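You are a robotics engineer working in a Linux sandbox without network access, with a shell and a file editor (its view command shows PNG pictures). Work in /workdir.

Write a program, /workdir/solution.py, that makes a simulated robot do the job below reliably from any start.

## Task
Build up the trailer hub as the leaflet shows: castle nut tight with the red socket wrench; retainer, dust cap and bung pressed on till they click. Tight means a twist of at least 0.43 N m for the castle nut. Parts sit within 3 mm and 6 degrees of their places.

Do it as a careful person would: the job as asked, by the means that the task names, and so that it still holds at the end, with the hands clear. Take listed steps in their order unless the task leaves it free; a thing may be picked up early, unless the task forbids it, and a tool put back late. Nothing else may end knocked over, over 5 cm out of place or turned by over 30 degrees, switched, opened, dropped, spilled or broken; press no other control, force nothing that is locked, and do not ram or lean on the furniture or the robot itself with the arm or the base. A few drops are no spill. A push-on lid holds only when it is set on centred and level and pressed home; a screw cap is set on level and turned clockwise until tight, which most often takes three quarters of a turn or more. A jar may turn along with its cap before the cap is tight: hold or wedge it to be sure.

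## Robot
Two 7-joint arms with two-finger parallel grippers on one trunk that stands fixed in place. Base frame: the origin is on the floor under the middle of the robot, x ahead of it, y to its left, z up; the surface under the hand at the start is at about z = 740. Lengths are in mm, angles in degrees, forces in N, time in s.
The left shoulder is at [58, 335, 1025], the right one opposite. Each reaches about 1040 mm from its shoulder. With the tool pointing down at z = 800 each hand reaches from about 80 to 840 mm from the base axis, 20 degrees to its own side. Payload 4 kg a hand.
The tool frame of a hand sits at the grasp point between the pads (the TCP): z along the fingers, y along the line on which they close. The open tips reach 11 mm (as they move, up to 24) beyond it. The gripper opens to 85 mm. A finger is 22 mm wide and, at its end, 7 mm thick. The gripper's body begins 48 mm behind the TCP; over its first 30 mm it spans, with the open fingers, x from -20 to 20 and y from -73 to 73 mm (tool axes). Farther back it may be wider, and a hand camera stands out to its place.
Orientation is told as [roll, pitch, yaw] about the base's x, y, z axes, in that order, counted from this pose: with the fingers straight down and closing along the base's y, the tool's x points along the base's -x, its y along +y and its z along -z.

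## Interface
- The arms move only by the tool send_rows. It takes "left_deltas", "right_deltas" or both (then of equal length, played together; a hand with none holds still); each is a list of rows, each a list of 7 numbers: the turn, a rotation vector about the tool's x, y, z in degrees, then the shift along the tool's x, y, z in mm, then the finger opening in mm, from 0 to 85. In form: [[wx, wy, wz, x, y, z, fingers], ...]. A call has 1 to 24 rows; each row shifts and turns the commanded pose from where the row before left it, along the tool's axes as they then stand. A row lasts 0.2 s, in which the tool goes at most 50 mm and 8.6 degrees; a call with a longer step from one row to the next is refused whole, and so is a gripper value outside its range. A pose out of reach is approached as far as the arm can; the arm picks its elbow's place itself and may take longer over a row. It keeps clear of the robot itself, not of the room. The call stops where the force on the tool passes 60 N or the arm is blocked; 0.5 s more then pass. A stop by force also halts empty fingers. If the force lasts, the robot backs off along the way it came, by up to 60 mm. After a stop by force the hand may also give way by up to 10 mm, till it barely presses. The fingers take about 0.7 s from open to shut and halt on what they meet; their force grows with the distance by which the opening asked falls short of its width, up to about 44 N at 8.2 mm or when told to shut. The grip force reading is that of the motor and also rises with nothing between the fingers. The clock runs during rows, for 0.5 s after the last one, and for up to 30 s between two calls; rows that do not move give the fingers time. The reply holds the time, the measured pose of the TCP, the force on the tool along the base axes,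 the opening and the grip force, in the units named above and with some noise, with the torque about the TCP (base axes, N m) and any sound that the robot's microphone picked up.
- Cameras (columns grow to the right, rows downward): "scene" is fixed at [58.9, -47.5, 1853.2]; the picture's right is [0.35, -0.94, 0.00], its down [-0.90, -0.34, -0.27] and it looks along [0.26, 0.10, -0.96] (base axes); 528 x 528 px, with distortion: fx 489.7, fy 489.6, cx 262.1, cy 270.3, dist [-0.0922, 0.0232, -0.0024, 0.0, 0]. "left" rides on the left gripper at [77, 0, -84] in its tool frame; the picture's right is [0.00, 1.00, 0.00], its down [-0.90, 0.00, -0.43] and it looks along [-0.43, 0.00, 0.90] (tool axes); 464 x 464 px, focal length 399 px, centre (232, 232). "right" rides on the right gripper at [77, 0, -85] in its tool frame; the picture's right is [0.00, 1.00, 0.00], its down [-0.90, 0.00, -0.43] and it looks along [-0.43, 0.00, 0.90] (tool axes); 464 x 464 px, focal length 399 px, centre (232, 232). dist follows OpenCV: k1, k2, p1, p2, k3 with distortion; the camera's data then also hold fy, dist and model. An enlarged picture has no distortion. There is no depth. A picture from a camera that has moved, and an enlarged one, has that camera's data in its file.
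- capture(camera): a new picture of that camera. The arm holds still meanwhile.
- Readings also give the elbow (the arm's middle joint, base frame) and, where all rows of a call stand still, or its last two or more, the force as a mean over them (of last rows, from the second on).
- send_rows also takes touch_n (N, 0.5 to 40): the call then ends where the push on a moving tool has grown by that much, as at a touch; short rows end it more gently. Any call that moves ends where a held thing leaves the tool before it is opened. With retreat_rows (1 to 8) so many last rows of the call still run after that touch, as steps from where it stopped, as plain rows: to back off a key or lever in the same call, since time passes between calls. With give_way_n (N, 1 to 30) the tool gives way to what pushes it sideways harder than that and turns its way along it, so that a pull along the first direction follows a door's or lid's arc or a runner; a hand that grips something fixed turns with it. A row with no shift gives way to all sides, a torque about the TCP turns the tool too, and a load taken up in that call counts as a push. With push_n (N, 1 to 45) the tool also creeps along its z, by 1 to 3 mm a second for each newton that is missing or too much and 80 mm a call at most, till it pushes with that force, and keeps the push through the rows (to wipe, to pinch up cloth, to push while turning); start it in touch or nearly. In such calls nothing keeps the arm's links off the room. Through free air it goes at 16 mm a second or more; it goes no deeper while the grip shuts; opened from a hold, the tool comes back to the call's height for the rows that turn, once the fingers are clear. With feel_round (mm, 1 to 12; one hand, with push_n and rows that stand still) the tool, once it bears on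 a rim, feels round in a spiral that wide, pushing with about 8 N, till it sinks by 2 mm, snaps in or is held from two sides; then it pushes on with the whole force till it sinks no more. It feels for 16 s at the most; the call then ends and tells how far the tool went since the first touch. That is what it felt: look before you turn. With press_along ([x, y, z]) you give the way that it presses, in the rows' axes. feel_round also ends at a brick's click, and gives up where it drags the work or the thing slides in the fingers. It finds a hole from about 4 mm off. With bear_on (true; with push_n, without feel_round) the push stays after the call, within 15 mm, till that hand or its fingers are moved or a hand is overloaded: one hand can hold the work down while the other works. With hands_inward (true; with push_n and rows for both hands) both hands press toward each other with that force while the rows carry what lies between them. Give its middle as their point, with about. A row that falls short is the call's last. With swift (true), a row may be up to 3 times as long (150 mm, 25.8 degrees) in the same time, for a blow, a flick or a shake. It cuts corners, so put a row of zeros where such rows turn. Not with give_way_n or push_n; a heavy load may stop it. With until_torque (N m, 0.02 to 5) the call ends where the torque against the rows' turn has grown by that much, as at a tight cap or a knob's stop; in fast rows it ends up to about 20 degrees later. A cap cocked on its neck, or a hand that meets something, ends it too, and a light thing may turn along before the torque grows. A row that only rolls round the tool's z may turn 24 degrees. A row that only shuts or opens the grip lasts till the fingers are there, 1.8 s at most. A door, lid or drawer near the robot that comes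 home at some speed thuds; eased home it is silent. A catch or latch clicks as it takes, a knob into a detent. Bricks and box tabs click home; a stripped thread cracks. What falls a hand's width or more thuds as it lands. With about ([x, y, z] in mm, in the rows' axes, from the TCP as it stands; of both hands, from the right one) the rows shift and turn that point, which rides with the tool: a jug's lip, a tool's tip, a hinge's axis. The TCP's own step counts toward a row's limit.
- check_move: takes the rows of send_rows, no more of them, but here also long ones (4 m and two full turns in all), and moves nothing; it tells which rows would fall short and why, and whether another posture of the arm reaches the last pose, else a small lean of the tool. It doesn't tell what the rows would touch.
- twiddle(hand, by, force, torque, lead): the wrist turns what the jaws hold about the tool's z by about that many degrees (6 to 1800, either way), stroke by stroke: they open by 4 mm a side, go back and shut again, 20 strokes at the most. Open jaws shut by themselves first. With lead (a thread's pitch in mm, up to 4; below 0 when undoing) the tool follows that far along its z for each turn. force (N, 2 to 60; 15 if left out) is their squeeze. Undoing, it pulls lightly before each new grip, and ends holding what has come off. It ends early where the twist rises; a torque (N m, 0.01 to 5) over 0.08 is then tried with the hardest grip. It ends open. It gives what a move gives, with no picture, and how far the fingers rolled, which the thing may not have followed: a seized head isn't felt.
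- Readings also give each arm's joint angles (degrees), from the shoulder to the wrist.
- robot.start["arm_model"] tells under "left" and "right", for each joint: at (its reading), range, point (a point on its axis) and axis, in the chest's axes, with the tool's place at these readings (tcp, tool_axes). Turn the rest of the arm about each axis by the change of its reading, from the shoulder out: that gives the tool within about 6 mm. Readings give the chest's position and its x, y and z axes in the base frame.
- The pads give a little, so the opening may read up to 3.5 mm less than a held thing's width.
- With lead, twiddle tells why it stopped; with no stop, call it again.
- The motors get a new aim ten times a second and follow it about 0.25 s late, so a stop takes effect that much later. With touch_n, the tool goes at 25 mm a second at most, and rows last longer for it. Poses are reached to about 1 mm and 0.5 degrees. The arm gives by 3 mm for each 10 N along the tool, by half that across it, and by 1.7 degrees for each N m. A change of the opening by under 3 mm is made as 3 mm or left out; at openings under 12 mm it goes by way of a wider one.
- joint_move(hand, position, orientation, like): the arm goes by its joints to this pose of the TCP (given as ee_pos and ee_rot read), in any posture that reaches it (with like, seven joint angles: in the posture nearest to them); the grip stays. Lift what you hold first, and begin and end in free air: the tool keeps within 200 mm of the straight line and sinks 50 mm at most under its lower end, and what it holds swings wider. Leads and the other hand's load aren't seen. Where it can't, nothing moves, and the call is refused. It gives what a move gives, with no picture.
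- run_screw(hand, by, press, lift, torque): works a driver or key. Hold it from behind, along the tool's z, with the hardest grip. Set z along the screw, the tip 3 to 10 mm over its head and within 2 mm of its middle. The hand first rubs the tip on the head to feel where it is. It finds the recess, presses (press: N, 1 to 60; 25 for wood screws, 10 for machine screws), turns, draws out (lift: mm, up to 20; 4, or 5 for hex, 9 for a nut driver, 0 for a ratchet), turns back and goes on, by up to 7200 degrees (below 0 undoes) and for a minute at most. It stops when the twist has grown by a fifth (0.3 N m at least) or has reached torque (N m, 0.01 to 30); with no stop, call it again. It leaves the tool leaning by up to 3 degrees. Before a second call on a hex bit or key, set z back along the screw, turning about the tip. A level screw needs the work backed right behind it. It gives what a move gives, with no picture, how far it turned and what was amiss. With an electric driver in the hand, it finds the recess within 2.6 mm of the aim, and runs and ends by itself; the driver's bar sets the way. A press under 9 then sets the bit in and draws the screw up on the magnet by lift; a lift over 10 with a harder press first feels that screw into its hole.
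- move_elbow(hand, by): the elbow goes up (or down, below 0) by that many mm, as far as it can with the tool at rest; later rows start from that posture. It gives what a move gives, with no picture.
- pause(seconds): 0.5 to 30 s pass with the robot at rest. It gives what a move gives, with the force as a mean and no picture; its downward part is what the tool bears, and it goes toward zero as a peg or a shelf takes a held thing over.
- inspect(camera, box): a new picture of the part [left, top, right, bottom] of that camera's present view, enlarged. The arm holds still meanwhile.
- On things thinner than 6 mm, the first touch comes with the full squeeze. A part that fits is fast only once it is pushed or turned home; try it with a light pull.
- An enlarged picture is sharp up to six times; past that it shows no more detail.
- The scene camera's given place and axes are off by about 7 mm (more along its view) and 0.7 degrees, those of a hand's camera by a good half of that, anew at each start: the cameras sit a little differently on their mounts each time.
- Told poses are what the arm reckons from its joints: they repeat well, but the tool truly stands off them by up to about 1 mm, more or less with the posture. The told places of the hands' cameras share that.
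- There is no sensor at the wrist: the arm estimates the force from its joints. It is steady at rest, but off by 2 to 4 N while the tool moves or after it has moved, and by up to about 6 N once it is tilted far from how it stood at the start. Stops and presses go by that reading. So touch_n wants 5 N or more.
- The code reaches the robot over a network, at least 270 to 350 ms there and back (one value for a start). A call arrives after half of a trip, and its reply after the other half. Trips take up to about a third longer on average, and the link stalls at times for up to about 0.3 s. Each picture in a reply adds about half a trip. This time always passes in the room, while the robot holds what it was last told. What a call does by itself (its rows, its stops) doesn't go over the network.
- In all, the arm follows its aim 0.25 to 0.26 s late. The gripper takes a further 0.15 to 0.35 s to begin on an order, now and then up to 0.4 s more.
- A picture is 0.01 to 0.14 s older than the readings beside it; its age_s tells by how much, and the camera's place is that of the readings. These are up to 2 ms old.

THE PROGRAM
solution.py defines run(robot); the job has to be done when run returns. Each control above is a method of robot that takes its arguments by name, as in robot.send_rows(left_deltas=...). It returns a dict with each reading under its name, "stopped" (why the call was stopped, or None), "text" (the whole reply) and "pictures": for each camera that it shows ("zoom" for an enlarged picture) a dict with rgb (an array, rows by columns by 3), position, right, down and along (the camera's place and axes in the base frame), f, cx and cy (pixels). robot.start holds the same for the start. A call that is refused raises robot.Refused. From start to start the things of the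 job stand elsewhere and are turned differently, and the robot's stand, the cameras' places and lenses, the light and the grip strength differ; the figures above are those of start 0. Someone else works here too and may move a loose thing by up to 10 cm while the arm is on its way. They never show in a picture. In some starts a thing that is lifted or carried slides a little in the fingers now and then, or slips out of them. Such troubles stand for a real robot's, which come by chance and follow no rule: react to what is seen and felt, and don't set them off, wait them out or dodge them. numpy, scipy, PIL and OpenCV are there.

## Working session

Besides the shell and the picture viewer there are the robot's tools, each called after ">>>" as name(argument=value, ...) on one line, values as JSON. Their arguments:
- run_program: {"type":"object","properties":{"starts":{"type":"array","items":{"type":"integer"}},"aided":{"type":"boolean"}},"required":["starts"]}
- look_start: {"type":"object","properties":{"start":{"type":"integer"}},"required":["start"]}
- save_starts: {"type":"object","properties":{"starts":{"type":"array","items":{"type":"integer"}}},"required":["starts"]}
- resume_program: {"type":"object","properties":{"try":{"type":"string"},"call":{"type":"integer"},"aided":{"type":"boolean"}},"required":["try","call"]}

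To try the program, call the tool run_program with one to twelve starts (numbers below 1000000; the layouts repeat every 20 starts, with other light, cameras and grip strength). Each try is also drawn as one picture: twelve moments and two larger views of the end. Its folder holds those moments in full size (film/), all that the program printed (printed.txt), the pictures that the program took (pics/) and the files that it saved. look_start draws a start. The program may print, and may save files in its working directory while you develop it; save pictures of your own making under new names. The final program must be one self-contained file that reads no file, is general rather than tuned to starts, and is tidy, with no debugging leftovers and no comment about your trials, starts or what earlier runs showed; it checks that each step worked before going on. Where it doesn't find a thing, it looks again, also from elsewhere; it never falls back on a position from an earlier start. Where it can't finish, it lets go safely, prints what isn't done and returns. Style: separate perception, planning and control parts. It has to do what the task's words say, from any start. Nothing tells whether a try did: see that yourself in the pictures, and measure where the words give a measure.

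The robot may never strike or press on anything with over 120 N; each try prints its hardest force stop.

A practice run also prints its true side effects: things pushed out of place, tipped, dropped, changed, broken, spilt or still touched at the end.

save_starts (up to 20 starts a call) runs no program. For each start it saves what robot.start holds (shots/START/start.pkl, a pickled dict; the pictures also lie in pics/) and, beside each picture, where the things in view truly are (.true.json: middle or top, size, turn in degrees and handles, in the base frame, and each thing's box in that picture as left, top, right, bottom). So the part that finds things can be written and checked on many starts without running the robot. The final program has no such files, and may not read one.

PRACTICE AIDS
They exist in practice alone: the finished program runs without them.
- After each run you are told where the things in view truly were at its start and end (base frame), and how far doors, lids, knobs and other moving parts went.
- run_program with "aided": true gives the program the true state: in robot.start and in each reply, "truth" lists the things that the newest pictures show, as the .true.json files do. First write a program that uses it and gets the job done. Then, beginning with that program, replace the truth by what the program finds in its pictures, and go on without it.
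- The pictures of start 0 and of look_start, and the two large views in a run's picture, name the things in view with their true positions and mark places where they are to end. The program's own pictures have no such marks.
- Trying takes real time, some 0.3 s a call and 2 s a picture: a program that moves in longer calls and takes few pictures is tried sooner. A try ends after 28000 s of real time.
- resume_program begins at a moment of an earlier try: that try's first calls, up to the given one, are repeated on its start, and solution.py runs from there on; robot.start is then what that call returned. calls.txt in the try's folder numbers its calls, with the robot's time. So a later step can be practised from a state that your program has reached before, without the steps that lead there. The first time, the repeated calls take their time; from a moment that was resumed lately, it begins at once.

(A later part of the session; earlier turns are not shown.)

View /workdir/runs/045_start602/film.png

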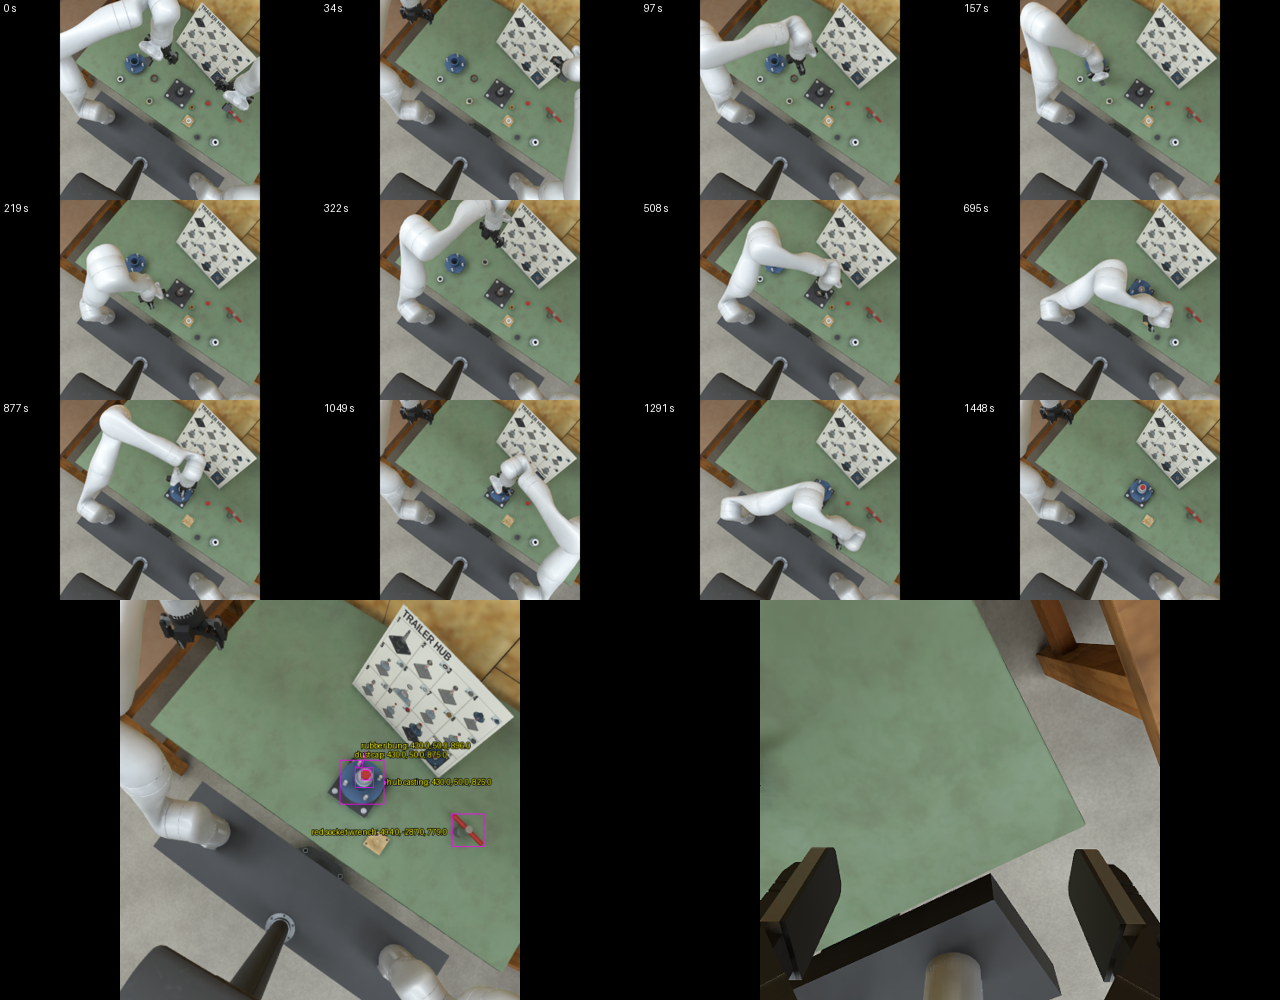

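```bash
cd /workdir; wc -l src/*; cat dev/build.sh; cat dev/dbg.py; grep -n "dbg\|VERBOSE\|traceback" src/*.py | wc -l
```

```text
   72 src/a_head.py
  273 src/b_things.py
  499 src/c_see.py
  373 src/d_plan.py
  207 src/e_control.py
  643 src/f_job.py
 2067 total
#!/bin/bash
# build.sh [extra dev file]
cd /workdir; cat src/[a-z]_*.py > /tmp/sol.py
if [ -n "$1" ]; then cat /tmp/sol.py "$@" > solution.py; else cp /tmp/sol.py solution.py; fi
python3 -m py_compile solution.py


# ---------------- development only
import pickle, traceback, io, base64, zlib
np.set_printoptions(precision=1, suppress=True, linewidth=220, legacy='1.25')
VERBOSE = False
TRUTH = {}; CLOCK = [0, 0]; LOG = []; CK = {}
OUT = io.StringIO()
def dbg(*a): print('%4.0f' % CLOCK[0], *[round(x, 2) if isinstance(x, float) else x for x in a], file=OUT)
def tru(kind):
    t = TRUTH.get(kind.name)
    return t and (t['centre'], t['yaw'], t['tilt'])
def err(thing):
    t = TRUTH.get(thing.kind.name)
    if not t: return ''
    e = thing.pos + thing.axis * thing.kind.height / 2 - t['centre']
    return 'e(%.1f %.1f %.1f%s t%d)' % (*e, ' y%.0f' % wrap(thing.yaw - t['yaw'] + 45 * (thing.kind is HUB), thing.kind.period) if thing.kind.period else '', t['tilt'])
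class Spy:
    def __init__(s, r): s.r = r; s.start = r.start; s.Refused = r.Refused
    def __getattr__(s, n):
        def f(**k):
            CLOCK[1] += 1
            r = getattr(s.r, n)(**k)
            CLOCK[0] = r.get('time', CLOCK[0])
            if r.get('pictures'):
                for t in r.get('truth', []): TRUTH[t['name']] = t
            h = [l for l in r.get('text', '').splitlines() if l.startswith('heard')]
            if h: dbg('   ', h)
            return r
        return f
def _rec(name):
    f = globals()[name]
    def g(view, *a):
        LOG.append((name, {k: v for k, v in view.__dict__.items() if k in ('rgb', 'focal', 'centre', 'pos', 'rot')},
                    [(x.kind.name, x.pos, x.rot) if isinstance(x, Thing) else x.name if isinstance(x, Kind) else x for x in a], dict(TRUTH), CLOCK[0]))
        return f(view, *a)
    globals()[name] = g
_rec('locate_held'); _rec('locate_on_spindle'); _rec('locate_fallen')
KINDS = {k.name: k for k in LOOSE + (SPINDLE,)}
def _enc(x):
    if isinstance(x, Kind): return ('#k', x.name)
    if isinstance(x, Thing): return ('#t', x.kind.name, x.pos, x.rot, x.match)
    if isinstance(x, dict): return {_enc(k): _enc(v) for k, v in x.items()}
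    if isinstance(x, list): return [_enc(v) for v in x]
    if isinstance(x, np.ndarray) and x.dtype == bool: return ('#b', x.shape, zlib.compress(np.packbits(x).tobytes()))
    return x
def _dec(x):
    if isinstance(x, tuple) and len(x) and isinstance(x[0], str) and x[0] == '#k': return KINDS[x[1]]
    if isinstance(x, tuple) and len(x) and isinstance(x[0], str) and x[0] == '#t': return Thing(KINDS[x[1]], *x[2:])
    if isinstance(x, tuple) and len(x) and isinstance(x[0], str) and x[0] == '#b': return np.unpackbits(np.frombuffer(zlib.decompress(x[2]), np.uint8))[:x[1][0] * x[1][1]].reshape(x[1]).astype(bool)
    if isinstance(x, dict): return {_dec(k): _dec(v) for k, v in x.items()}
    if isinstance(x, list): return [_dec(v) for v in x]
    return x
def checkpoint(job, label):
    while label in CK: label += '+'
    CK[label] = pickle.dumps(dict(call=CLOCK[1], t=CLOCK[0], scene=_enc(job.scene.__dict__), side=job.arm.side,
        job=_enc({k: v for k, v in job.__dict__.items() if k not in ('arms', 'arm', 'scene', 'robot')}),
        arms=[dict(correction=a.correction, asked_opening=a.asked_opening, carrying=a.carrying) for a in job.arms]))
def _ck(name):
    f = getattr(Job, name)
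    def g(job, *a, **k):
        kind = a[0] if a and isinstance(a[0], Kind) else job.hold.kind if job.hold else None
        checkpoint(job, name + ('_' + kind.name.replace(' ', '_') if kind else ''))
        return f(job, *a, **k)
    setattr(Job, name, g)
for _n in ('fit', 'tighten_nut', 'lower_onto_spindle', 'seat', 'run_nut_down', 'put_back', 'pull_wrench'): _ck(_n)
def restore(robot, blob):
    st = pickle.loads(base64.b64decode(blob)); CLOCK[1] = st['call']
    s = dict(robot.pause(seconds=0.5)); s['pictures'] = {}
    for side in ('left', 'right'): s['pictures'][side] = robot.capture(camera=side)['pictures'][side]
    robot.start = s
    job = Job(robot); job.arm = job.arms[st['side'] == 'right']
    job.scene.__dict__.update(_dec(st['scene'])); job.__dict__.update(_dec(st['job']))
    for a, d in zip(job.arms, st['arms']): a.__dict__.update(d)
    return job
main = run
def run(robot):
    try: main(Spy(robot))
    except Exception: print(traceback.format_exc()[-400:]); dbg(traceback.format_exc())
    open('dbg.txt', 'w').write(OUT.getvalue())
    pickle.dump(LOG, open('log.pkl', 'wb')); pickle.dump(CK, open('ck.pkl', 'wb'))
32
```

```bash
cd /workdir; cat src/a_head.py src/b_things.py
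```

```text
"""Build up a trailer hub on its spindle with a two-armed robot.

The file has five parts: the things of the job, perception, planning, control, and the job itself.
Lengths are in mm, angles in degrees, forces in N and twists in N m. Places are in the base frame.
"""
from contextlib import suppress
from copy import copy
from dataclasses import dataclass, field, replace
from functools import cached_property, partial

import cv2
import numpy as np
from scipy import ndimage
from scipy.optimize import least_squares
from scipy.spatial.transform import Rotation

TABLE_Z = 740.0
UP = np.array([0.0, 0.0, 1.0])


def vec(*values):
    return np.array(values, float)


def turn(rotation_vector):
    return Rotation.from_rotvec(rotation_vector, degrees=True).as_matrix()


def turn_of(matrix):
    return Rotation.from_matrix(matrix).as_rotvec(degrees=True)


def heading(angle):
    """The level unit vector that points at this angle from the x axis."""
    return vec(np.cos(np.radians(angle)), np.sin(np.radians(angle)), 0)


def bearing_of(vector):
    return float(np.degrees(np.arctan2(vector[1], vector[0])))


def wrap(angle, period=360.0):
    return (angle + period / 2) % period - period / 2


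def apart(a, b):
    """The distance of two places, seen from above."""
    return float(np.hypot(a[0] - b[0], a[1] - b[1]))


def at_height(place, z):
    return vec(place[0], place[1], z)


def unit(vectors):
    return vectors / (np.linalg.norm(vectors, axis=-1, keepdims=True) + 1e-12)


def angle_between(a, b):
    return float(np.degrees(np.arccos(np.clip(a @ b, -1, 1))))


def grid(*axes):
    """Every combination of the values along the given axes, one to a row."""
    return np.stack(np.meshgrid(*axes, indexing="ij"), -1).reshape(-1, len(axes)).astype(float)


def span(half, step):
    count = int(round(half / step))
    return np.arange(-count, count + 1) * step


# ======================================================================================
# The things of the job
# ======================================================================================
# An outline lists points on a thing's edges, from the middle of its foot. A row holds the point,
# the edge's direction there and, where the edge is the side of a round rod, the rod's signed radius.

def ring(radius, z, centre=(0, 0), count=48, start=0.0, end=360.0):
    angles = np.radians(start + (end - start) * (np.arange(count) + 0.5) / count)
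    cos, sin, zero = np.cos(angles), np.sin(angles), np.zeros(count)
    return np.stack([centre[0] + radius * cos, centre[1] + radius * sin, zero + z,
                     -sin, cos, zero, zero], 1)


def line(start, end, count, radius=0.0):
    points = np.linspace(start, end, count)
    along = np.tile(unit(points[-1] - points[0]), (count, 1))
    return np.column_stack([points, along, np.full(count, radius)])


def rod(start, end, count, radius):
    return np.vstack([line(start, end, count, radius), line(start, end, count, -radius)])


def around(outline, times):
    """The outline, repeated evenly about the upright axis."""
    turns = [turn(UP * 360 * i / times) for i in range(times)]
    return np.vstack([np.column_stack([outline[:, :3] @ t.T, outline[:, 3:6] @ t.T, outline[:, 6]])
                      for t in turns])


def annulus(inner, outer, z):
    return np.vstack([ring(outer, z), ring(inner, z)])


@dataclass(frozen=True, eq=False)
class Kind:
    """What one thing looks like, and how it is held and fitted. Heights count from its foot."""
    name: str
    profile: tuple                # (radius, height) of the corners of its body, from the foot up
    outline: np.ndarray           # the edges that show from above when it stands upright
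    zones: tuple                  # (inner radius, outer radius, materials, share) as seen from above
    bulk: tuple = ()              # (x, y, radius, height) of upright cylinders round what stands out
    period: float = 0.0           # the turn after which it looks the same; 0 for a round thing
    stand: float = 0.0            # how far over the table it is laid out

    width: float = 0.0            # between the pads
    squeeze: float = 0.0          # the opening to ask for, to hold it
    gives: float = 2.0            # how much narrower the grip may read
    tips: float = 0.0             # how low the finger tips are sent; for a low rim, they brush the table
    skew: float = 0.0             # its yaw less the hand's, when held
    foot: np.ndarray = None       # its lower edge
    held_outline: np.ndarray = None

    seat: float = 0.0             # the height of its place on the spindle, over the table
    entry: float = 0.0            # it is well onto the spindle once it is this low
    press_opening: float = 19.0   # the opening at which the finger tips bear on its top
    press_lean: float = 0.0       # the lean at which the palm passes the spindle's tip meanwhile
    press_force: float = 46.0
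    clicks: bool = False

    materials: str = "steel"      # the colours by which it is spotted after a fall
    colour_share: float = 0.5     # how far up its height the middle of these colours lies
    details: np.ndarray = None    # its edges besides those of the profile
    lying: tuple = ((90, 0),)     # the ways it rests on its side, as its tilt and its turn about its own axis
    waist: float = 0.0            # where the pads take it when it isn't upright
    upset: float = 90.0           # how far it is tipped at one go when it is upside down
    faceted: bool = False
    reversible: bool = False

    @property
    def height(self):
        return self.profile[-1][1]

    @property
    def radius(self):
        return max(radius for radius, _ in self.profile)

    @property
    def extent(self):
        """How far it reaches from its axis."""
        return float(max(np.hypot(*self.outline[:, :2].T).max(), self.radius))

    @property
    def rests(self):
        """All the ways it rests on a level surface."""
        return ((0, 0), *(() if self.reversible else ((180, 0),)), *self.lying)

    @cached_property
    def cylinders(self):
        """Upright cylinders that enclose it, as rows of x, y, radius and height."""
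        steps = [(0, 0, radius, z) for i, (radius, z) in enumerate(self.profile)
                 if all(radius > higher for higher, _ in self.profile[i + 1:])]
        return np.array([*steps, *self.bulk], float)

    @cached_property
    def edges(self):
        """Its edges on all sides, hidden or not."""
        if self.faceted:
            return self.details
        rings = [ring(radius, z, count=int(2 * radius)) for radius, z in self.profile]
        sides = []
        for (lower, low), (upper, high) in zip(self.profile, self.profile[1:]):
            count = max(2, int((high - low) / 2))
            if high - low > 3.5:
                sides.append(rod((0, 0, low), (0, 0, high), count, np.linspace(lower, upper, count)))
        return np.vstack(rings + sides + [self.details])


def bores(*openings):
    return np.vstack([ring(radius, z, count=int(2 * radius) + 6) for radius, z in openings])


STUD_TOPS = around(ring(4.9, 60.3, (50.85, 0), 16), 4)

SEAL = Kind(
    "grease seal", ((24.7, 0), (24.7, 8)), annulus(17.06, 24.54, 8),
    ((0, 14, "table", 0.7), (18, 23.5, "brown", 0.8), (28, 33, "table", 0.6)),
    width=49, squeeze=38, gives=14, tips=1.5, foot=ring(24.5, 0),
    seat=50.5, entry=85, press_opening=36, press_lean=35,
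    materials="brown", details=bores((17, 0), (17, 8)), waist=4, reversible=True)
LARGE_BEARING = Kind(
    "large bearing", ((20.8, 0), (21.3, 3.9), (18.1, 14.2), (17.1, 15)), annulus(13.32, 17.1, 15),
    ((0, 11.5, "table dark", 0.8), (14, 16.5, "steel wood", 0.8), (18, 21.5, "wood gold", 0.35),
     (27, 32, "table", 0.6)),
    width=42.8, tips=-1.3, foot=ring(22, 2),
    seat=58.5, entry=85, press_opening=28,
    materials="steel wood gold", details=bores((13.7, 0), (13.3, 15)), lying=((107.5, 0),), waist=3, upset=72.5)
HUB = Kind(
    "hub casting", ((29.8, 0), (29.8, 24), (64.1, 24.1), (64.1, 34), (29.5, 34.1), (27.9, 70)),
    np.vstack([annulus(23.44, 27.9, 70), STUD_TOPS]),
    ((22, 42, "blue", 0.7), (90, 100, "table", 0.4)),
    bulk=tuple((*(51 * heading(angle))[:2], 6, 61) for angle in range(0, 360, 90)), period=90,
    width=56.4, tips=45, skew=45, foot=np.zeros((0, 7)),
    seat=50, entry=60, press_opening=44, press_force=15,
    materials="blue", details=np.vstack([bores((25.5, 0), (23.4, 70)), STUD_TOPS]), lying=((143, 45), (90, 0)),
    waist=11, upset=104)
SMALL_BEARING = Kind(
    "small bearing", ((15.2, 0), (19.6, 11.2), (18.8, 15)), annulus(11.24, 18.63, 15),
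    ((0, 9, "table", 0.8), (12, 14, "steel", 0.8), (14, 17.5, "steel", 0.9), (22, 26, "table", 0.75)),
    width=38.8, tips=8, foot=ring(20, 11),
    seat=101, entry=120,
    materials="steel wood gold", details=bores((10.8, 0), (11.4, 15)), lying=((72, 0),), waist=12)
WASHER = Kind(
    "spindle washer", ((16.4, 0), (16.4, 4)), annulus(9.16, 16.27, 4),
    ((10, 15.5, "steel", 0.8), (19, 26, "wood", 0.8)), stand=18,
    width=31.9, tips=-1.5, foot=ring(17, 0.7),
    seat=116, entry=128, press_force=15,
    details=bores((9.2, 0), (9.2, 4)), waist=2, reversible=True)
NUT = Kind(
    "castle nut", ((12, 0), (12, 14)),
    around(np.vstack([line((12.0, -4.5, 14), (12.0, 4.5, 14), 9), ring(8.15, 14, (0, 0), 5, -12, 12)]), 6),
    ((8.5, 12, "gold", 0.7), (17, 22, "table", 0.75)), period=60,
    width=24, tips=6, skew=30, foot=around(line((12, -6, 0), (12, 6, 0), 12), 6),
    seat=119.5, entry=132.5,
    materials="gold", faceted=True, waist=6.5,
    details=around(np.vstack([
        line((12, -6, 0), (12, 6, 0), 8), line((12, 6.9, 1), (12, 6.9, 10), 6),
        line((12, -3.8, 14), (12, 3.8, 14), 6), line((12, -4.5, 11.5), (12, -4.5, 13.3), 2),
        line((12, 4.5, 11.5), (12, 4.5, 13.3), 2), ring(8.15, 0, (0, 0), 6, -30, 30),
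        ring(8.15, 14, (0, 0), 3, -12, 12)]), 6))
WRENCH = Kind(
    "red socket wrench", ((17.5, 0), (17.5, 33.8), (11, 40.5), (11, 78)),
    np.vstack([ring(11.12, 78), around(rod((16, 0, 68), (56, 0, 68), 14, 6.92), 2)]),
    ((0, 9, "steel wood dark table", 0.8), (14, 28, "red", 0.16), (40, 56, "red", 0.07)),
    bulk=tuple((x, 0, 9, 76) for x in (-52, -38, -24, 24, 38, 52)), period=180,
    width=35.5, tips=18, skew=206,
    held_outline=np.vstack([rod((18, 0, 68.7), (52, 0, 68.7), 20, 6.95), line((0, 0, 42), (0, 0, 60), 8, 11),
                            ring(17.7, 35.4, (0, 0), 20, -80, 10), ring(17.7, 2.8, (0, 0), 20, -80, 20)]),
    seat=120, entry=126,
    materials="red", colour_share=0.88, lying=((54.7, 0), (98.4, 85), (98.4, 95)), waist=20, upset=82,
    details=around(np.vstack([rod((13, 0, 68.1), (57, 0, 68.1), 20, 6.9),
                              ring(5, 60, (68.1, 0), 16)[:, [2, 1, 0, 5, 4, 3, 6]]]), 2))
RETAINER = Kind(
    "nut retainer", ((16.7, 0), (16.9, 12)), annulus(5.32, 16.88, 12),
    ((6.5, 16, "dark", 0.85), (20, 25, "table", 0.75)),
    width=33.3, tips=2, foot=ring(16.9, 0),
    seat=125, entry=134, press_opening=14, clicks=True,
    materials="dark black", details=bores((15.2, 0), (5.3, 12)), waist=6)
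CAP = Kind(
    "dust cap", ((22.1, 0), (22.1, 4.4), (24.3, 4.5), (24.3, 6.1), (22, 6.2), (22, 34.9), (19.4, 38)),
    np.vstack([ring(19.63, 38), ring(8.89, 37)]),
    ((0, 6.5, "table dark black blue", 0.8), (9.5, 12, "steel", 0.85), (12, 18.5, "steel", 0.9),
     (21, 25, "steel dark", 0.2), (32, 38, "table", 0.5)),
    width=43.7, tips=14, foot=ring(24.5, 4),
    seat=116, entry=122, clicks=True,
    details=bores((20, 0), (8.9, 38)), lying=((95, 0),), waist=21, upset=85)
BUNG = Kind(
    "rubber bung", ((7.5, 0), (8.7, 5), (13, 5.1), (13, 12.8), (11.8, 14)), ring(12.97, 13.5, count=72),
    ((0, 11.5, "red", 0.95), (17, 22, "table", 0.85)),
    width=25.5, squeeze=21.5, tips=7.5,
    held_outline=np.vstack([around(ring(11.92, 14, (0, 0), 24, -65, 65), 2), ring(13, 4.9, (0, 0), 24, 130, 230)]),
    seat=149, entry=157, press_opening=0, clicks=True,
    materials="red", details=np.zeros((0, 7)), lying=((44, 0), (90, 0)), waist=9)
SPINDLE = Kind(
    "spindle", ((23, 0), (23, 58), (13, 58.1), (13, 116), (8, 133), (5, 143)),
    around(np.vstack([ring(9.4, 11.2, (54, 54), 24), line((70, -62, 10), (70, 62, 10), 12)]), 4),
    ((28, 62, "dark black", 0.8), (102, 112, "table", 0.75)),
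    bulk=((0, 0, 70, 10), *((x, y, 10, 18) for x, y in grid((-54, 54), (-54, 54))),
          *((x, y, 16, 10) for x, y in grid(span(55, 55 / 3), span(55, 55 / 3)) if max(abs(x), abs(y)) > 50)),
    period=90, materials="dark black")
SPINDLE_TIP = ring(3.5, SPINDLE.height, count=24)
WASHER_STAND = ((43, 8), (12, 18), (7, 21))
THREAD_PITCH = 2.0

PARTS = (SEAL, LARGE_BEARING, HUB, SMALL_BEARING, WASHER, NUT, RETAINER, CAP, BUNG)
LOOSE = PARTS + (WRENCH,)


@dataclass(frozen=True)
class Thing:
    """A thing as it was seen: the middle of its foot, its axes, and how well it matched the picture."""
    kind: Kind
    pos: np.ndarray
    rot: np.ndarray = field(default_factory=lambda: np.eye(3))
    match: float = 0.0

    @property
    def yaw(self):
        return bearing_of(self.rot[:, 0])

    @property
    def axis(self):
        return self.rot[:, 2]

    @property
    def tilt(self):
        return angle_between(self.axis, UP)

    @property
    def upright(self):
        """Whether it stands well enough to be taken as it was laid out."""
        return self.tilt < (25 if self.kind.height > 50 else 15)

    @property
    def on_its_side(self):
        return not self.upright and self.tilt <= 165

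    @property
    def top(self):
        return self.pos + self.axis * self.kind.height

    @property
    def middle(self):
        return (self.pos + self.top) / 2

    @property
    def waist(self):
        return self.pos + self.axis * self.kind.waist

    @property
    def lowest(self):
        """The height of its lowest point."""
        sine = np.hypot(*self.axis[:2])
        body = [z * self.axis[2] - radius * sine for radius, z in self.kind.profile]
        prongs = [self.rot[2] @ (x, y, z - radius) - 0.8 * radius for x, y, radius, z in self.kind.bulk]
        return self.pos[2] + min(body + prongs if self.on_its_side else body)

    def moved(self, shift=(0, 0, 0), rotation=(0, 0, 0), about=None):
        """Turned about a point (its top, if none is given) and shifted, along the frame's axes."""
        about, rot = self.top if about is None else about, turn(rotation)
        return replace(self, pos=about + rot @ (self.pos - about) + shift, rot=rot @ self.rot)

    def laid_on(self, place):
        """Shifted to rest on a level surface, with its middle over the given point of it."""
        return self.moved(place - at_height(self.middle, self.lowest))

    def seen_from(self, pose):
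        return replace(self, pos=(self.pos - pose.pos) @ pose.rot, rot=pose.rot.T @ self.rot)

    def carried_by(self, pose):
        return replace(self, pos=pose.pos + pose.rot @ self.pos, rot=pose.rot @ self.rot)
```

```bash
cd /workdir; cat src/c_see.py
```

```text
# ======================================================================================
# Perception
# ======================================================================================

# Colours as (log red/green, log blue/green, log green), counted from the table's colour.
SWATCHES = {
    "table": ((0, 0, 0.15), (0, 0, -0.25), (-0.02, 0, -0.65), (0, 0.06, -1.0)),
    "steel": ((0.14, 0.22, 0.65), (0.14, 0.22, 0.3), (0.15, 0.2, 0), (0.24, 0.14, 0), (0.24, 0.14, 0.4)),
    "dark": ((0.13, 0.24, -0.3), (0.13, 0.24, -0.85), (0.18, 0.16, -0.7)),
    "black": ((0.1, 0.2, -1.6), (0.2, 0.05, -1.4), (0.15, 0.2, -2.3)),
    "brown": ((0.45, 0.05, -0.4), (0.5, 0.05, -0.8), (0.65, 0.05, -0.7)),
    "red": ((1.17, 0.1, -0.5), (1.17, 0.1, -1.2)),
    "blue": ((-0.05, 0.43, -0.1), (-0.08, 0.45, -0.6), (-0.08, 0.45, -1.2)),
    "wood": ((0.28, -0.06, 0.35), (0.3, -0.08, 0)),
    "gold": ((0.2, -0.3, 0.55), (0.35, -0.6, 0.3), (0.45, -0.7, -0.3), (0.25, -0.5, -0.9)),
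}
COLOUR_WEIGHTS = vec(1, 1, 0.25)
TABLE_HUE = vec(-0.16, -0.21)
WORK_AREA = (vec(150, -660), vec(950, 660))
MAP_STEP = 2.0
FAIR_MATCH = 0.5
GOOD_MATCH = 0.6
SURE_MATCH = 0.8


class View:
    """One picture with its camera; `correction` shifts and turns the camera along its own axes."""

    def __init__(self, picture, correction=np.zeros(6)):
        self.rgb = np.asarray(picture["rgb"])
        self.focal = picture["f"]
        self.centre = vec(picture["cx"], picture["cy"]) - 0.5
        self.told_pos = np.asarray(picture["position"], float)
        self.told_rot = np.stack([picture["right"], picture["down"], picture["along"]], 1)
        self.correct(correction)

    def correct(self, correction):
        self.pos = self.told_pos + self.told_rot @ correction[:3]
        self.rot = self.told_rot @ turn(correction[3:])

    def seen_from(self, pose):
        """This view, with its camera given in the frame of a hand."""
        view = copy(self)
        view.pos, view.rot = (self.pos - pose.pos) @ pose.rot, pose.rot.T @ self.rot
        return view

    def project(self, points):
        local = (points - self.pos) @ self.rot
        return self.centre + self.focal * local[..., :2] / np.maximum(local[..., 2:], 1.0)

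    def pixels_per_mm(self, point):
        return self.focal / max((point - self.pos) @ self.rot[:, 2], 1.0)

    def level_with(self, point, z):
        """Where the line of sight through a point meets the level z."""
        return self.pos + (point - self.pos) * (z - self.pos[2]) / (point[2] - self.pos[2])

    def shows(self, pixels, margin=3):
        size = vec(*self.rgb.shape[1::-1])
        return np.all((pixels >= margin) & (pixels <= size - 1 - margin), axis=-1)

    def from_above(self, image, z, step):
        """`image` laid onto the level z over the work area: rows along x, columns along y."""
        low, high = WORK_AREA
        camera = np.array([[self.focal, 0, self.centre[0]], [0, self.focal, self.centre[1]], [0, 0, 1]])
        plane = np.stack([vec(0, step, 0), vec(step, 0, 0), vec(*low, z) - self.pos], 1)
        size = tuple(int(n) for n in (high - low)[::-1] / step)
        return cv2.warpPerspective(image, camera @ self.rot.T @ plane, size,
                                   flags=cv2.INTER_LINEAR | cv2.WARP_INVERSE_MAP)

    @cached_property
    def logs(self):
        return cv2.GaussianBlur(np.log(self.rgb.astype(np.float32) + 8), (0, 0), 0.7)

    @cached_property
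    def materials(self):
        """For each material a mask of the pixels whose colour is nearest to it."""
        red, green, blue = cv2.split(self.logs)
        colours = np.dstack([red - green, blue - green, green])
        sample, hue = colours[::4, ::4].reshape(-1, 3), TABLE_HUE
        brightness = np.median(sample[:, 2])
        for width in (0.18, 0.12, 0.08, 0.06):
            near = sample[np.linalg.norm(sample[:, :2] - hue, axis=1) < width]
            if len(near) > 100:
                hue, brightness = np.median(near[:, :2], axis=0), np.median(near[:, 2])
        colours = ((colours - vec(*hue, brightness)) * COLOUR_WEIGHTS).astype(np.float32)
        misfits = [np.min([np.square(colours - np.float32(COLOUR_WEIGHTS * swatch)) @ np.ones(3, np.float32)
                           for swatch in swatches], axis=0) for swatches in SWATCHES.values()]
        nearest = np.argmin(misfits, axis=0)
        return {name: (nearest == i).astype(np.float32) for i, name in enumerate(SWATCHES)}

    @cached_property
    def shades(self):
        """The picture on a scale on which grain is about as strong in the dark as in the light."""
        return cv2.GaussianBlur(np.sqrt(self.rgb.astype(np.float32) + 4), (0, 0), 0.8)

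    def gradients(self, blur):
        image = cv2.GaussianBlur(self.shades, (0, 0), blur) if blur else self.shades
        return [cv2.Sobel(image, cv2.CV_32F, dx, 1 - dx, scale=1 / 8) for dx in (1, 0)]

    @cached_property
    def grain(self):
        """The slope that noise alone gives."""
        across, down = self.gradients(0)
        return max(float(np.percentile(np.sqrt((across ** 2 + down ** 2).sum(2)), 35)), 0.01)

    @cached_property
    def edge_fields(self):
        return {}

    def edge_field(self, blur):
        """Edge directions as doubled angles, near unit length at a clear edge."""
        blur = round(4 * blur) / 4
        if blur not in self.edge_fields:
            across, down = self.gradients(blur)
            xx, yy, xy = (across * across).sum(2), (down * down).sum(2), (across * down).sum(2)
            self.edge_fields[blur] = np.dstack([xx - yy, 2 * xy]) / (xx + yy + (4 * self.grain) ** 2)[..., None]
        return self.edge_fields[blur]

    def coarse_edges(self, cell):
        """The edge field, with one value for each square of so many pixels."""
        if ("coarse", cell) not in self.edge_fields:
            self.edge_fields["coarse", cell] = cv2.resize(self.edge_field(0.5 * cell), None, fx=1 / cell, fy=1 / cell,
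                                                          interpolation=cv2.INTER_AREA)
        return self.edge_fields["coarse", cell]

    def agreement(self, edges, pixels, normals):
        """How well the edges at these pixels lie across the normals, from -1 to 1."""
        last = np.array(edges.shape[1::-1]) - 1
        column, row = np.moveaxis(np.clip(np.rint(pixels).astype(int), 0, last), -1, 0)
        x, y = normals.T
        return (edges[row, column] * np.stack([x * x - y * y, 2 * x * y], 1)).sum(-1) * self.shows(pixels)


def trace(view, outline, thing):
    """An outline's points and directions in the base frame, for a thing as `view` sees it."""
    points = thing.pos + outline[:, :3] @ thing.rot.T
    along = outline[:, 3:6] @ thing.rot.T
    return points + outline[:, 6:] * unit(np.cross(along, points - view.pos)), along


def normals_in(view, points, along):
    return unit(view.project(points + 0.1 * along) - view.project(points))[:, ::-1] * (1, -1)


def search(view, outline, guess, step, shifts, rotations=((0, 0, 0),), about=None):
    """The best of the given shifts and turns of `guess`, judged by the edges under its outline."""
    edges = view.edge_field(max(0.0, 0.5 * step * view.pixels_per_mm(guess.top) - 0.5))
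    best = replace(guess, match=-1.0)
    for rotation in rotations:
        turned = guess.moved(rotation=rotation, about=about)
        points, along = trace(view, outline, turned)
        pixels = view.project(points + shifts[:, None])
        scores = view.agreement(edges, pixels, normals_in(view, points, along)).mean(1)
        if scores.max() > best.match:
            best = replace(turned.moved(shifts[scores.argmax()]), match=float(scores.max()))
    return best


def nearest_edges(view, outline, thing, reach):
    """For each point of the outline: the nearest clear edge across it, its normal, and whether one is there."""
    points, along = trace(view, outline, thing)
    pixels, normals = view.project(points), normals_in(view, points, along)
    offsets = span(reach + 1, 0.25)
    probes = (pixels[:, None] + normals[:, None] * offsets[:, None]).astype(np.float32)
    profiles = cv2.remap(view.shades, probes[..., 0], probes[..., 1], cv2.INTER_CUBIC)
    slopes = np.linalg.norm(profiles[:, 4:] - profiles[:, :-4], axis=2)
    peaks = slopes * (slopes >= ndimage.maximum_filter1d(slopes, 5, axis=1))
    peaks[:, [0, -1]] = 0
    offsets = offsets[2:-2]
    choice = (np.sqrt(peaks) * np.exp(-(offsets / reach) ** 2)).argmax(1)
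    targets = pixels + normals * offsets[choice, None]
    return targets, normals, (peaks.max(1) > 0) & (view.agreement(view.edge_field(0), targets, normals) > 0.4)


def misfit(view, outline, thing, edges):
    targets, normals, found = edges
    return ((view.project(trace(view, outline, thing)[0]) - targets) * normals).sum(1)[found]


def match_of(view, outline, thing):
    """The share of the outline that lies on edges of the picture."""
    slack = max(0.8, 0.3 * view.pixels_per_mm(thing.top))
    errors = misfit(view, outline, thing, nearest_edges(view, outline, thing, 2 * slack))
    return float((np.abs(errors) < slack).sum() / len(outline))


def refine(view, outline, guess, free):
    """Fit an outline to the picture. `free` names what may change: shifts xyz, turns XYZ."""
    chosen = ["xyzXYZ".index(letter) for letter in free]

    def changed(thing, values):
        change = np.zeros(6)
        change[chosen] = values
        return thing.moved(change[:3], change[3:])

    thing, scale = guess, view.pixels_per_mm(guess.top)
    for reach in (1.2, 0.8, 0.6, 0.5):
        edges = nearest_edges(view, outline, thing, max(1.5, reach * scale))
        if edges[2].sum() < 0.2 * len(outline):
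            return replace(thing, match=0.0)
        solved = least_squares(lambda v: np.r_[misfit(view, outline, changed(thing, v), edges), 0.1 * v],
                               np.zeros(len(chosen)), loss="cauchy", f_scale=max(0.5, 0.12 * scale))
        thing = changed(thing, solved.x)
    return replace(thing, match=match_of(view, outline, thing))


def level_shifts(half, step):
    return grid(span(half, step), span(half, step), [0])


def visible_edges(view, thing):
    """The edges of a thing that its own body doesn't hide from the camera."""
    kind = thing.kind
    points = (trace(view, kind.edges, thing)[0] - thing.pos) @ thing.rot
    sight = unit((view.pos - thing.pos) @ thing.rot - points)
    x, y, z = (points[:, None] + sight[:, None] * np.geomspace(1, 60, 14)[:, None]).T
    radii, heights = np.array(kind.profile).T
    return kind.edges[np.all(np.hypot(x, y) > np.interp(z, heights, radii, 0, 0) - 0.15, axis=0)]


def telling_edges(view, thing):
    """A pick of a thing's visible edges, in which those that coincide count once and no direction prevails.

    It has more points the longer the edges are in the picture.
    """
    edges = visible_edges(view, thing)
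    points, along = trace(view, edges, thing)
    places, normals = view.project(points) / view.pixels_per_mm(thing.middle), normals_in(view, points, along)
    offsets, alike = places - places[:, None], (normals @ normals.T) ** 8
    across = (offsets * normals).sum(2)
    np.fill_diagonal(alike, 1.0)
    lengths = 5.3 / (alike * np.exp(-(offsets ** 2).sum(2) / 9 - (across / 0.8) ** 2)).sum(1)
    marks = np.cumsum(lengths / (alike @ lengths) ** 0.7)
    count = int(lengths.sum() / 2)
    return edges[np.searchsorted(marks, marks[-1] * (np.arange(count) + 0.5) / count)]


def locate(view, guess, half):
    """Fit a thing that rests within `half` of the guess, the same way up."""
    kind = guess.kind
    outline = kind.outline if guess.upright else telling_edges(view, guess)
    coarse = 2.5 if kind.extent > 30 else 1.0
    yaws = span(15 if guess.on_its_side else kind.period / 2, np.degrees(1.3 * coarse / kind.extent))
    thing = search(view, outline, guess, coarse, level_shifts(half, coarse), np.outer(yaws, UP))
    if kind.extent > 30:
        thing = search(view, outline, thing, 0.75, level_shifts(3, 0.75), np.outer(span(3, 1), UP))
    return refine(view, outline, thing, "xyZ" if len(yaws) > 1 else "xy")


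def colour_score(view, zones, z, step):
    """For each place on the level z, how well the colours round it suit the zones, from 0 to 1."""
    score = 1.0
    for inner, outer, materials, share in zones:
        mask = sum(view.materials[name] for name in materials.split())
        radii = np.hypot(*np.meshgrid(span(outer, step), span(outer, step)))
        kernel = ((radii >= inner) & (radii <= outer)).astype(np.float32)
        covered = cv2.filter2D(view.from_above(mask, z, step), -1, kernel / kernel.sum())
        score = score * np.clip(2 * covered / share - 1, 0, 1)
    return cv2.GaussianBlur(score, (0, 0), 1.0)


def peaks_of(score, step, spacing, least, count):
    """The places of the highest peaks of a score, with their values."""
    peaks = []
    for _ in range(count):
        _, value, _, (column, row) = cv2.minMaxLoc(score)
        if value < least:
            break
        plateau = ndimage.label(score > 0.9 * value)[0]
        middle = ndimage.center_of_mass(plateau == plateau[row, column])
        peaks.append((WORK_AREA[0] + step * vec(*middle), value))
        cv2.circle(score, (column, row), int(spacing / step), 0, -1)
    return peaks


def spot(view, kinds):
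    """Everything in a wide view that looks like one of the kinds as it is laid out, best first."""
    things = []
    for kind in kinds:
        foot_z, size = TABLE_Z + kind.stand, kind.zones[-1][1]
        step = 1.5 if size < 45 else 3.0
        score = colour_score(view, kind.zones, foot_z + kind.outline[0, 2], step)
        for place, colour in peaks_of(score, step, size, 0.2, 3):
            thing = locate(view, Thing(kind, at_height(place, foot_z)), 20 if kind.period >= 90 else 4)
            things.append(replace(thing, match=np.sqrt(thing.match) * colour))
    return sorted(things, key=lambda thing: -thing.match)


def table_top(views):
    """A map of the work area that tells where the table is."""
    return ndimage.binary_fill_holes(
        np.max([view.from_above(view.materials["table"], TABLE_Z, MAP_STEP) for view in views], axis=0) > 0.5)


def inner_places(top):
    """Places on the table that are well away from its edges."""
    stride = 18
    room = MAP_STEP * ndimage.distance_transform_edt(np.pad(top, 1))[1:-1:stride, 1:-1:stride]
    return [at_height(WORK_AREA[0] + MAP_STEP * stride * cell, TABLE_Z) for cell in np.argwhere(room > 90)]


def spot_strays(view, kind, top, known):
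    """The places over the table that have a kind's colours, other than those of known cylinders.

    Each of these has a fifth value, which tells whether it has such colours.
    """
    z, size = TABLE_Z + 10, 0.8 * kind.extent / MAP_STEP
    coloured = sum(view.materials[name] for name in kind.materials.split())
    rows, columns = coloured.shape
    coloured[3 * rows // 5:, :2 * columns // 9] = coloured[3 * rows // 5:, -2 * columns // 9:] = 0    # the fingers
    free = ndimage.binary_erosion(top, None, 6).astype(np.float32)
    for *end, radius, alike in sorted(known, key=lambda cylinder: cylinder[2]):
        for point in np.linspace(end, at_height(end, TABLE_Z), 12 if alike else 1):
            row, column = (view.level_with(point, z)[:2] - WORK_AREA[0]) / MAP_STEP
            width = (radius + (3 if alike else -3)) * (view.pos[2] - z) / (view.pos[2] - point[2]) / MAP_STEP
            cv2.circle(free, (round(column), round(row)), round(width), 1 - alike, -1)
    mask = view.from_above(coloured, z, MAP_STEP) * free
    near, wide = (cv2.GaussianBlur(mask, (0, 0), share * size) for share in (0.75, 1.5))
    peaks = peaks_of(near - 1.5 * wide, MAP_STEP, 2 * kind.extent, 0.02, 4)
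    return [at_height(place, z) for place, value in peaks if value > 0.2 * peaks[0][1]]


def postures(kind, tilt, spin, step):
    """The axes that a thing of this tilt may have, so many degrees apart."""
    yaws = span(180, step / heading(tilt)[1]) if tilt % 180 else span(kind.period / 2, step)
    return Rotation.from_euler("zyz", grid([spin], [tilt], yaws), degrees=True).as_matrix()


def slide(view, thing, half):
    """The thing, slid across the line of sight by up to `half`, to where the edges suit it best."""
    scale = view.pixels_per_mm(thing.middle)
    cell = max(1, round(scale * (2 if thing.kind.extent > 30 else 1)))
    points, along = trace(view, telling_edges(view, thing), thing)
    cells = np.floor((view.project(points) + 0.5) / cell).astype(int)[:, ::-1]
    x, y = normals_in(view, points, along).T
    low, margin = cells.min(0), round(half * scale / cell)
    template = np.zeros((*(cells.max(0) - low + 1), 2), np.float32)
    np.add.at(template, tuple((cells - low).T), np.stack([x * x - y * y, 2 * x * y], 1) / len(points))
    window = cv2.warpAffine(view.coarse_edges(cell), np.column_stack([np.eye(2), margin - low[::-1]]),
                            (template.shape[1] + 2 * margin, template.shape[0] + 2 * margin))
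    _, score, _, best = cv2.minMaxLoc(cv2.matchTemplate(window, template, cv2.TM_CCORR))
    return replace(thing.moved(view.rot[:, :2] @ (vec(*best) - margin) * cell / scale), match=score)


def resting(view, thing, floor):
    """The thing, moved along the line of sight till it touches a floor."""
    return thing.moved(view.level_with(thing.middle, floor + thing.middle[2] - thing.lowest) - thing.middle)


def polish(view, thing, floor, leaning):
    """Fit a thing on a floor from a rough guess; only a leaning thing may change its tilt."""
    thing = resting(view, slide(view, resting(view, thing, floor), 5), floor)
    if thing.kind.period and leaning:
        thing = search(view, telling_edges(view, thing), thing, 1.0, level_shifts(1, 1),
                       np.outer(span(thing.kind.period / 2, 4), thing.axis), thing.middle)
    tilts, free = (span(4, 4), "xyXYZ") if leaning else ([0], "xyZ")
    edges = telling_edges(view, thing)
    thing = search(view, edges, thing, 0.7, level_shifts(2.1, 0.7), grid(tilts, tilts, span(3, 3)), thing.middle)
    thing = resting(view, refine(view, edges, thing, free), floor)
    return refine(view, telling_edges(view, thing), thing, free)


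def weighed(view, thing):
    """The thing, with its match made to count for more the longer the edges are that it rests on."""
    return replace(thing, match=0.3 + (thing.match - 0.3) * np.sqrt(len(telling_edges(view, thing)) / 100))


def locate_fallen(view, kind, place, floors):
    """Fit a thing that the camera sees near a place. It may rest or lean any way up, on any of the floors."""
    def best_of(rots, floor):
        things = (Thing(kind, place - kind.colour_share * kind.height * rot[:, 2], rot) for rot in rots)
        things = (slide(view, resting(view, thing, floor), 12 + 0.4 * kind.extent) for thing in things)
        return sorted(things, key=lambda thing: -thing.match)[:2]

    fits = []
    for floor in floors:
        rests = [thing for tilt, spin in kind.rests for thing in best_of(postures(kind, tilt, spin, 5), floor)]
        leans = [thing for tilt in range(15, 105 if kind.reversible else 180, 15)
                 for thing in best_of(postures(kind, tilt, kind.rests[-1][1], 12), floor)]
        leans = sorted(leans, key=lambda thing: -thing.match)[:4]
        fits += [(weighed(view, polish(view, thing, floor, False)), 1.0) for thing in rests]
        fits += [(weighed(view, polish(view, thing, floor, True)), 0.8) for thing in leans]
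    dbg('    fits', sorted([(round((t.match - 0.3) * w, 2), round(t.match, 2), round(t.tilt), round(t.lowest)) for t, w in fits])[::-1][:5])
    return max(fits, key=lambda fit: (fit[0].match - 0.3) * fit[1])[0]


def outline_in_hand(hold, opening):
    """The edges of a held thing that the hand's camera sees clear of the pads."""
    kind = hold.kind
    if kind.held_outline is not None:
        return kind.held_outline
    ahead = (kind.foot[:, :2] @ hold.rot[0, :2]) > 0.6 * np.hypot(*kind.foot[:, :2].T)
    outline = np.vstack([kind.outline, kind.foot[ahead]])
    if kind.squeeze:
        squash = min(1.0, opening / kind.width)
        outline = outline * (1, squash, 1, 1, squash, 1, 1)
    along, across = (outline[:, :2] @ hold.rot[:2, :2].T).T
    return outline[(np.abs(across) < opening / 2 - 1.2) | (along > 20)]


def locate_held(view, guess, opening):
    """Fit a held thing in the hand's frame. It may have slid along the pads or swung between them."""
    kind, outline = guess.kind, outline_in_hand(guess, opening)
    pads = guess.pos + guess.axis * min(kind.tips + 8, kind.height)
    spins = span(15, 3) if kind.period else [0]
    free = "xyzZ" if kind.period else "xyz"
    steady = search(view, outline, guess, 0.75, grid(span(3, 0.75), span(1.5, 0.75), span(3, 0.75)),
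                    grid([0], [0], spins))
    steady = refine(view, outline, steady, free)
    swung = search(view, outline, guess, 1.0, grid(span(8, 1), [0], span(12, 1.5) + 3),
                   grid([0], span(24, 3), spins[::2]), pads)
    swung = max((refine(view, outline, start, free + "Y") for start in (steady, swung)),
                key=lambda thing: thing.match)
    dbg('   held', steady.pos - guess.pos, round(steady.match, 2), 'swung', swung.pos - guess.pos, round(swung.match, 2), 'ang', round(angle_between(swung.axis, guess.axis), 1))
    if swung.match > steady.match + 0.1 or (swung.match >= steady.match - 0.02
                                            and angle_between(swung.axis, steady.axis) > 4):
        return swung
    return steady


def locate_on_spindle(view, kind, axis):
    """Fit a part that is on the spindle, at its place or anywhere above it, level or cocked."""
    guess = Thing(kind, at_height(axis, TABLE_Z + kind.seat))
    highest = SPINDLE.height + 14 - kind.seat
    yaws = span(kind.period / 2, 1.5 if kind.extent > 30 else 4)
    level = search(view, kind.outline, guess, 0.5, grid(*[span(0.5, 0.5)] * 2, np.arange(-3, highest, 0.6)),
                   np.outer(yaws, UP))
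    free = "xyzZ" if kind.period else "xyz"
    thing = refine(view, kind.outline, level, free)
    if thing.match < 0.7:
        cocked = search(view, kind.outline, replace(guess, rot=level.rot), 0.8,
                        grid(*[span(3.2, 0.8)] * 2, np.arange(0, highest, 1.5)), grid(*[span(21, 7)] * 2, [0]))
        cocked = refine(view, kind.outline, cocked, free + "XY")
        if cocked.match > thing.match + 0.1:
            return cocked
    sight = unit(thing.top - view.pos)
    along = (axis[:2] - thing.pos[:2]) @ sight[:2] / (sight[:2] @ sight[:2])
    return thing.moved(sight * np.clip(along, -3, 3))


def locate_tip(view, spindle, half):
    tip = search(view, SPINDLE_TIP, spindle, 0.3, level_shifts(half, 0.3))
    return refine(view, SPINDLE_TIP, tip, "xy")


def calibrate(plates, tips, spindle):
    """A hand camera's correction and the spindle's place, from its plate and tip seen from all sides."""
    def placed(values):
        for view in plates + tips:
            view.correct(values[:6])
        return spindle.moved((*values[6:8], 0), UP * values[8])

    def solve(values, fits):
        edges = [(view, outline, nearest_edges(view, outline, fit, 1.5)) for view, outline, fit in fits]

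        def errors(trial):
            thing = placed(trial)
            return np.concatenate([misfit(view, outline, thing, found) / view.pixels_per_mm(thing.pos)
                                   for view, outline, found in edges]
                                  + [trial[:6] * (0.03, 0.03, 0.03, 1, 1, 1)])

        return least_squares(errors, values, loss="soft_l1", f_scale=0.4).x

    fits = []
    for view in plates:
        fit = search(view, SPINDLE.outline, spindle, 2.0, grid(span(20, 2), span(20, 2), span(12, 4)),
                     np.outer(span(3, 1.5), UP))
        fit = search(view, SPINDLE.outline, fit, 0.7, grid(span(3, 0.7), span(3, 0.7), span(4, 1)))
        fits.append((view, SPINDLE.outline, refine(view, SPINDLE.outline, fit, "xyzXYZ")))
    values = solve(np.zeros(9), fits)
    for _ in range(2):
        thing = placed(values)
        fits = ([(view, SPINDLE.outline, refine(view, SPINDLE.outline, thing, "xyz")) for view in plates]
                + [(view, SPINDLE_TIP, locate_tip(view, thing, 2.4)) for view in tips])
        values = solve(values, [entry for entry in fits if entry[2].match > 0.5])
    thing = placed(values)
    dbg('   calib', values, [round(f.match, 2) for _, _, f in fits], [locate_tip(v, thing, 2.4).pos[:2] - thing.pos[:2] for v in tips])
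    return values[:6], replace(thing, match=float(np.mean([fit.match for _, _, fit in fits])))


def leaflet_foot(views, behind_x):
    """The two ends of the line on which the leaflet stands, or None."""
    step = 4.0
    table, light = (np.max([view.from_above(view.materials[name], TABLE_Z, step) for view in views], axis=0)
                    > 0.5 for name in ("table", "steel"))
    sheet = (light & ~table).astype(np.uint8)
    sheet[:max(0, int((behind_x - WORK_AREA[0][0]) / step))] = 0
    sheet = cv2.morphologyEx(sheet, cv2.MORPH_CLOSE, np.ones((3, 3), np.uint8))
    contours = cv2.findContours(sheet, cv2.RETR_EXTERNAL, cv2.CHAIN_APPROX_SIMPLE)[0]
    largest = max(contours, key=cv2.contourArea, default=None)
    if largest is None or cv2.contourArea(largest) * step ** 2 < 15000:
        return None
    corners = WORK_AREA[0] + step * cv2.approxPolyDP(cv2.convexHull(largest), 3, True)[:, 0, ::-1]
    edges = [(a, b) for a, b in zip(corners, np.roll(corners, 1, axis=0))
             if a[0] + b[0] < 2 * corners[:, 0].mean()]
    return max(edges, key=lambda edge: abs(edge[0][1] - edge[1][1]), default=None)
```

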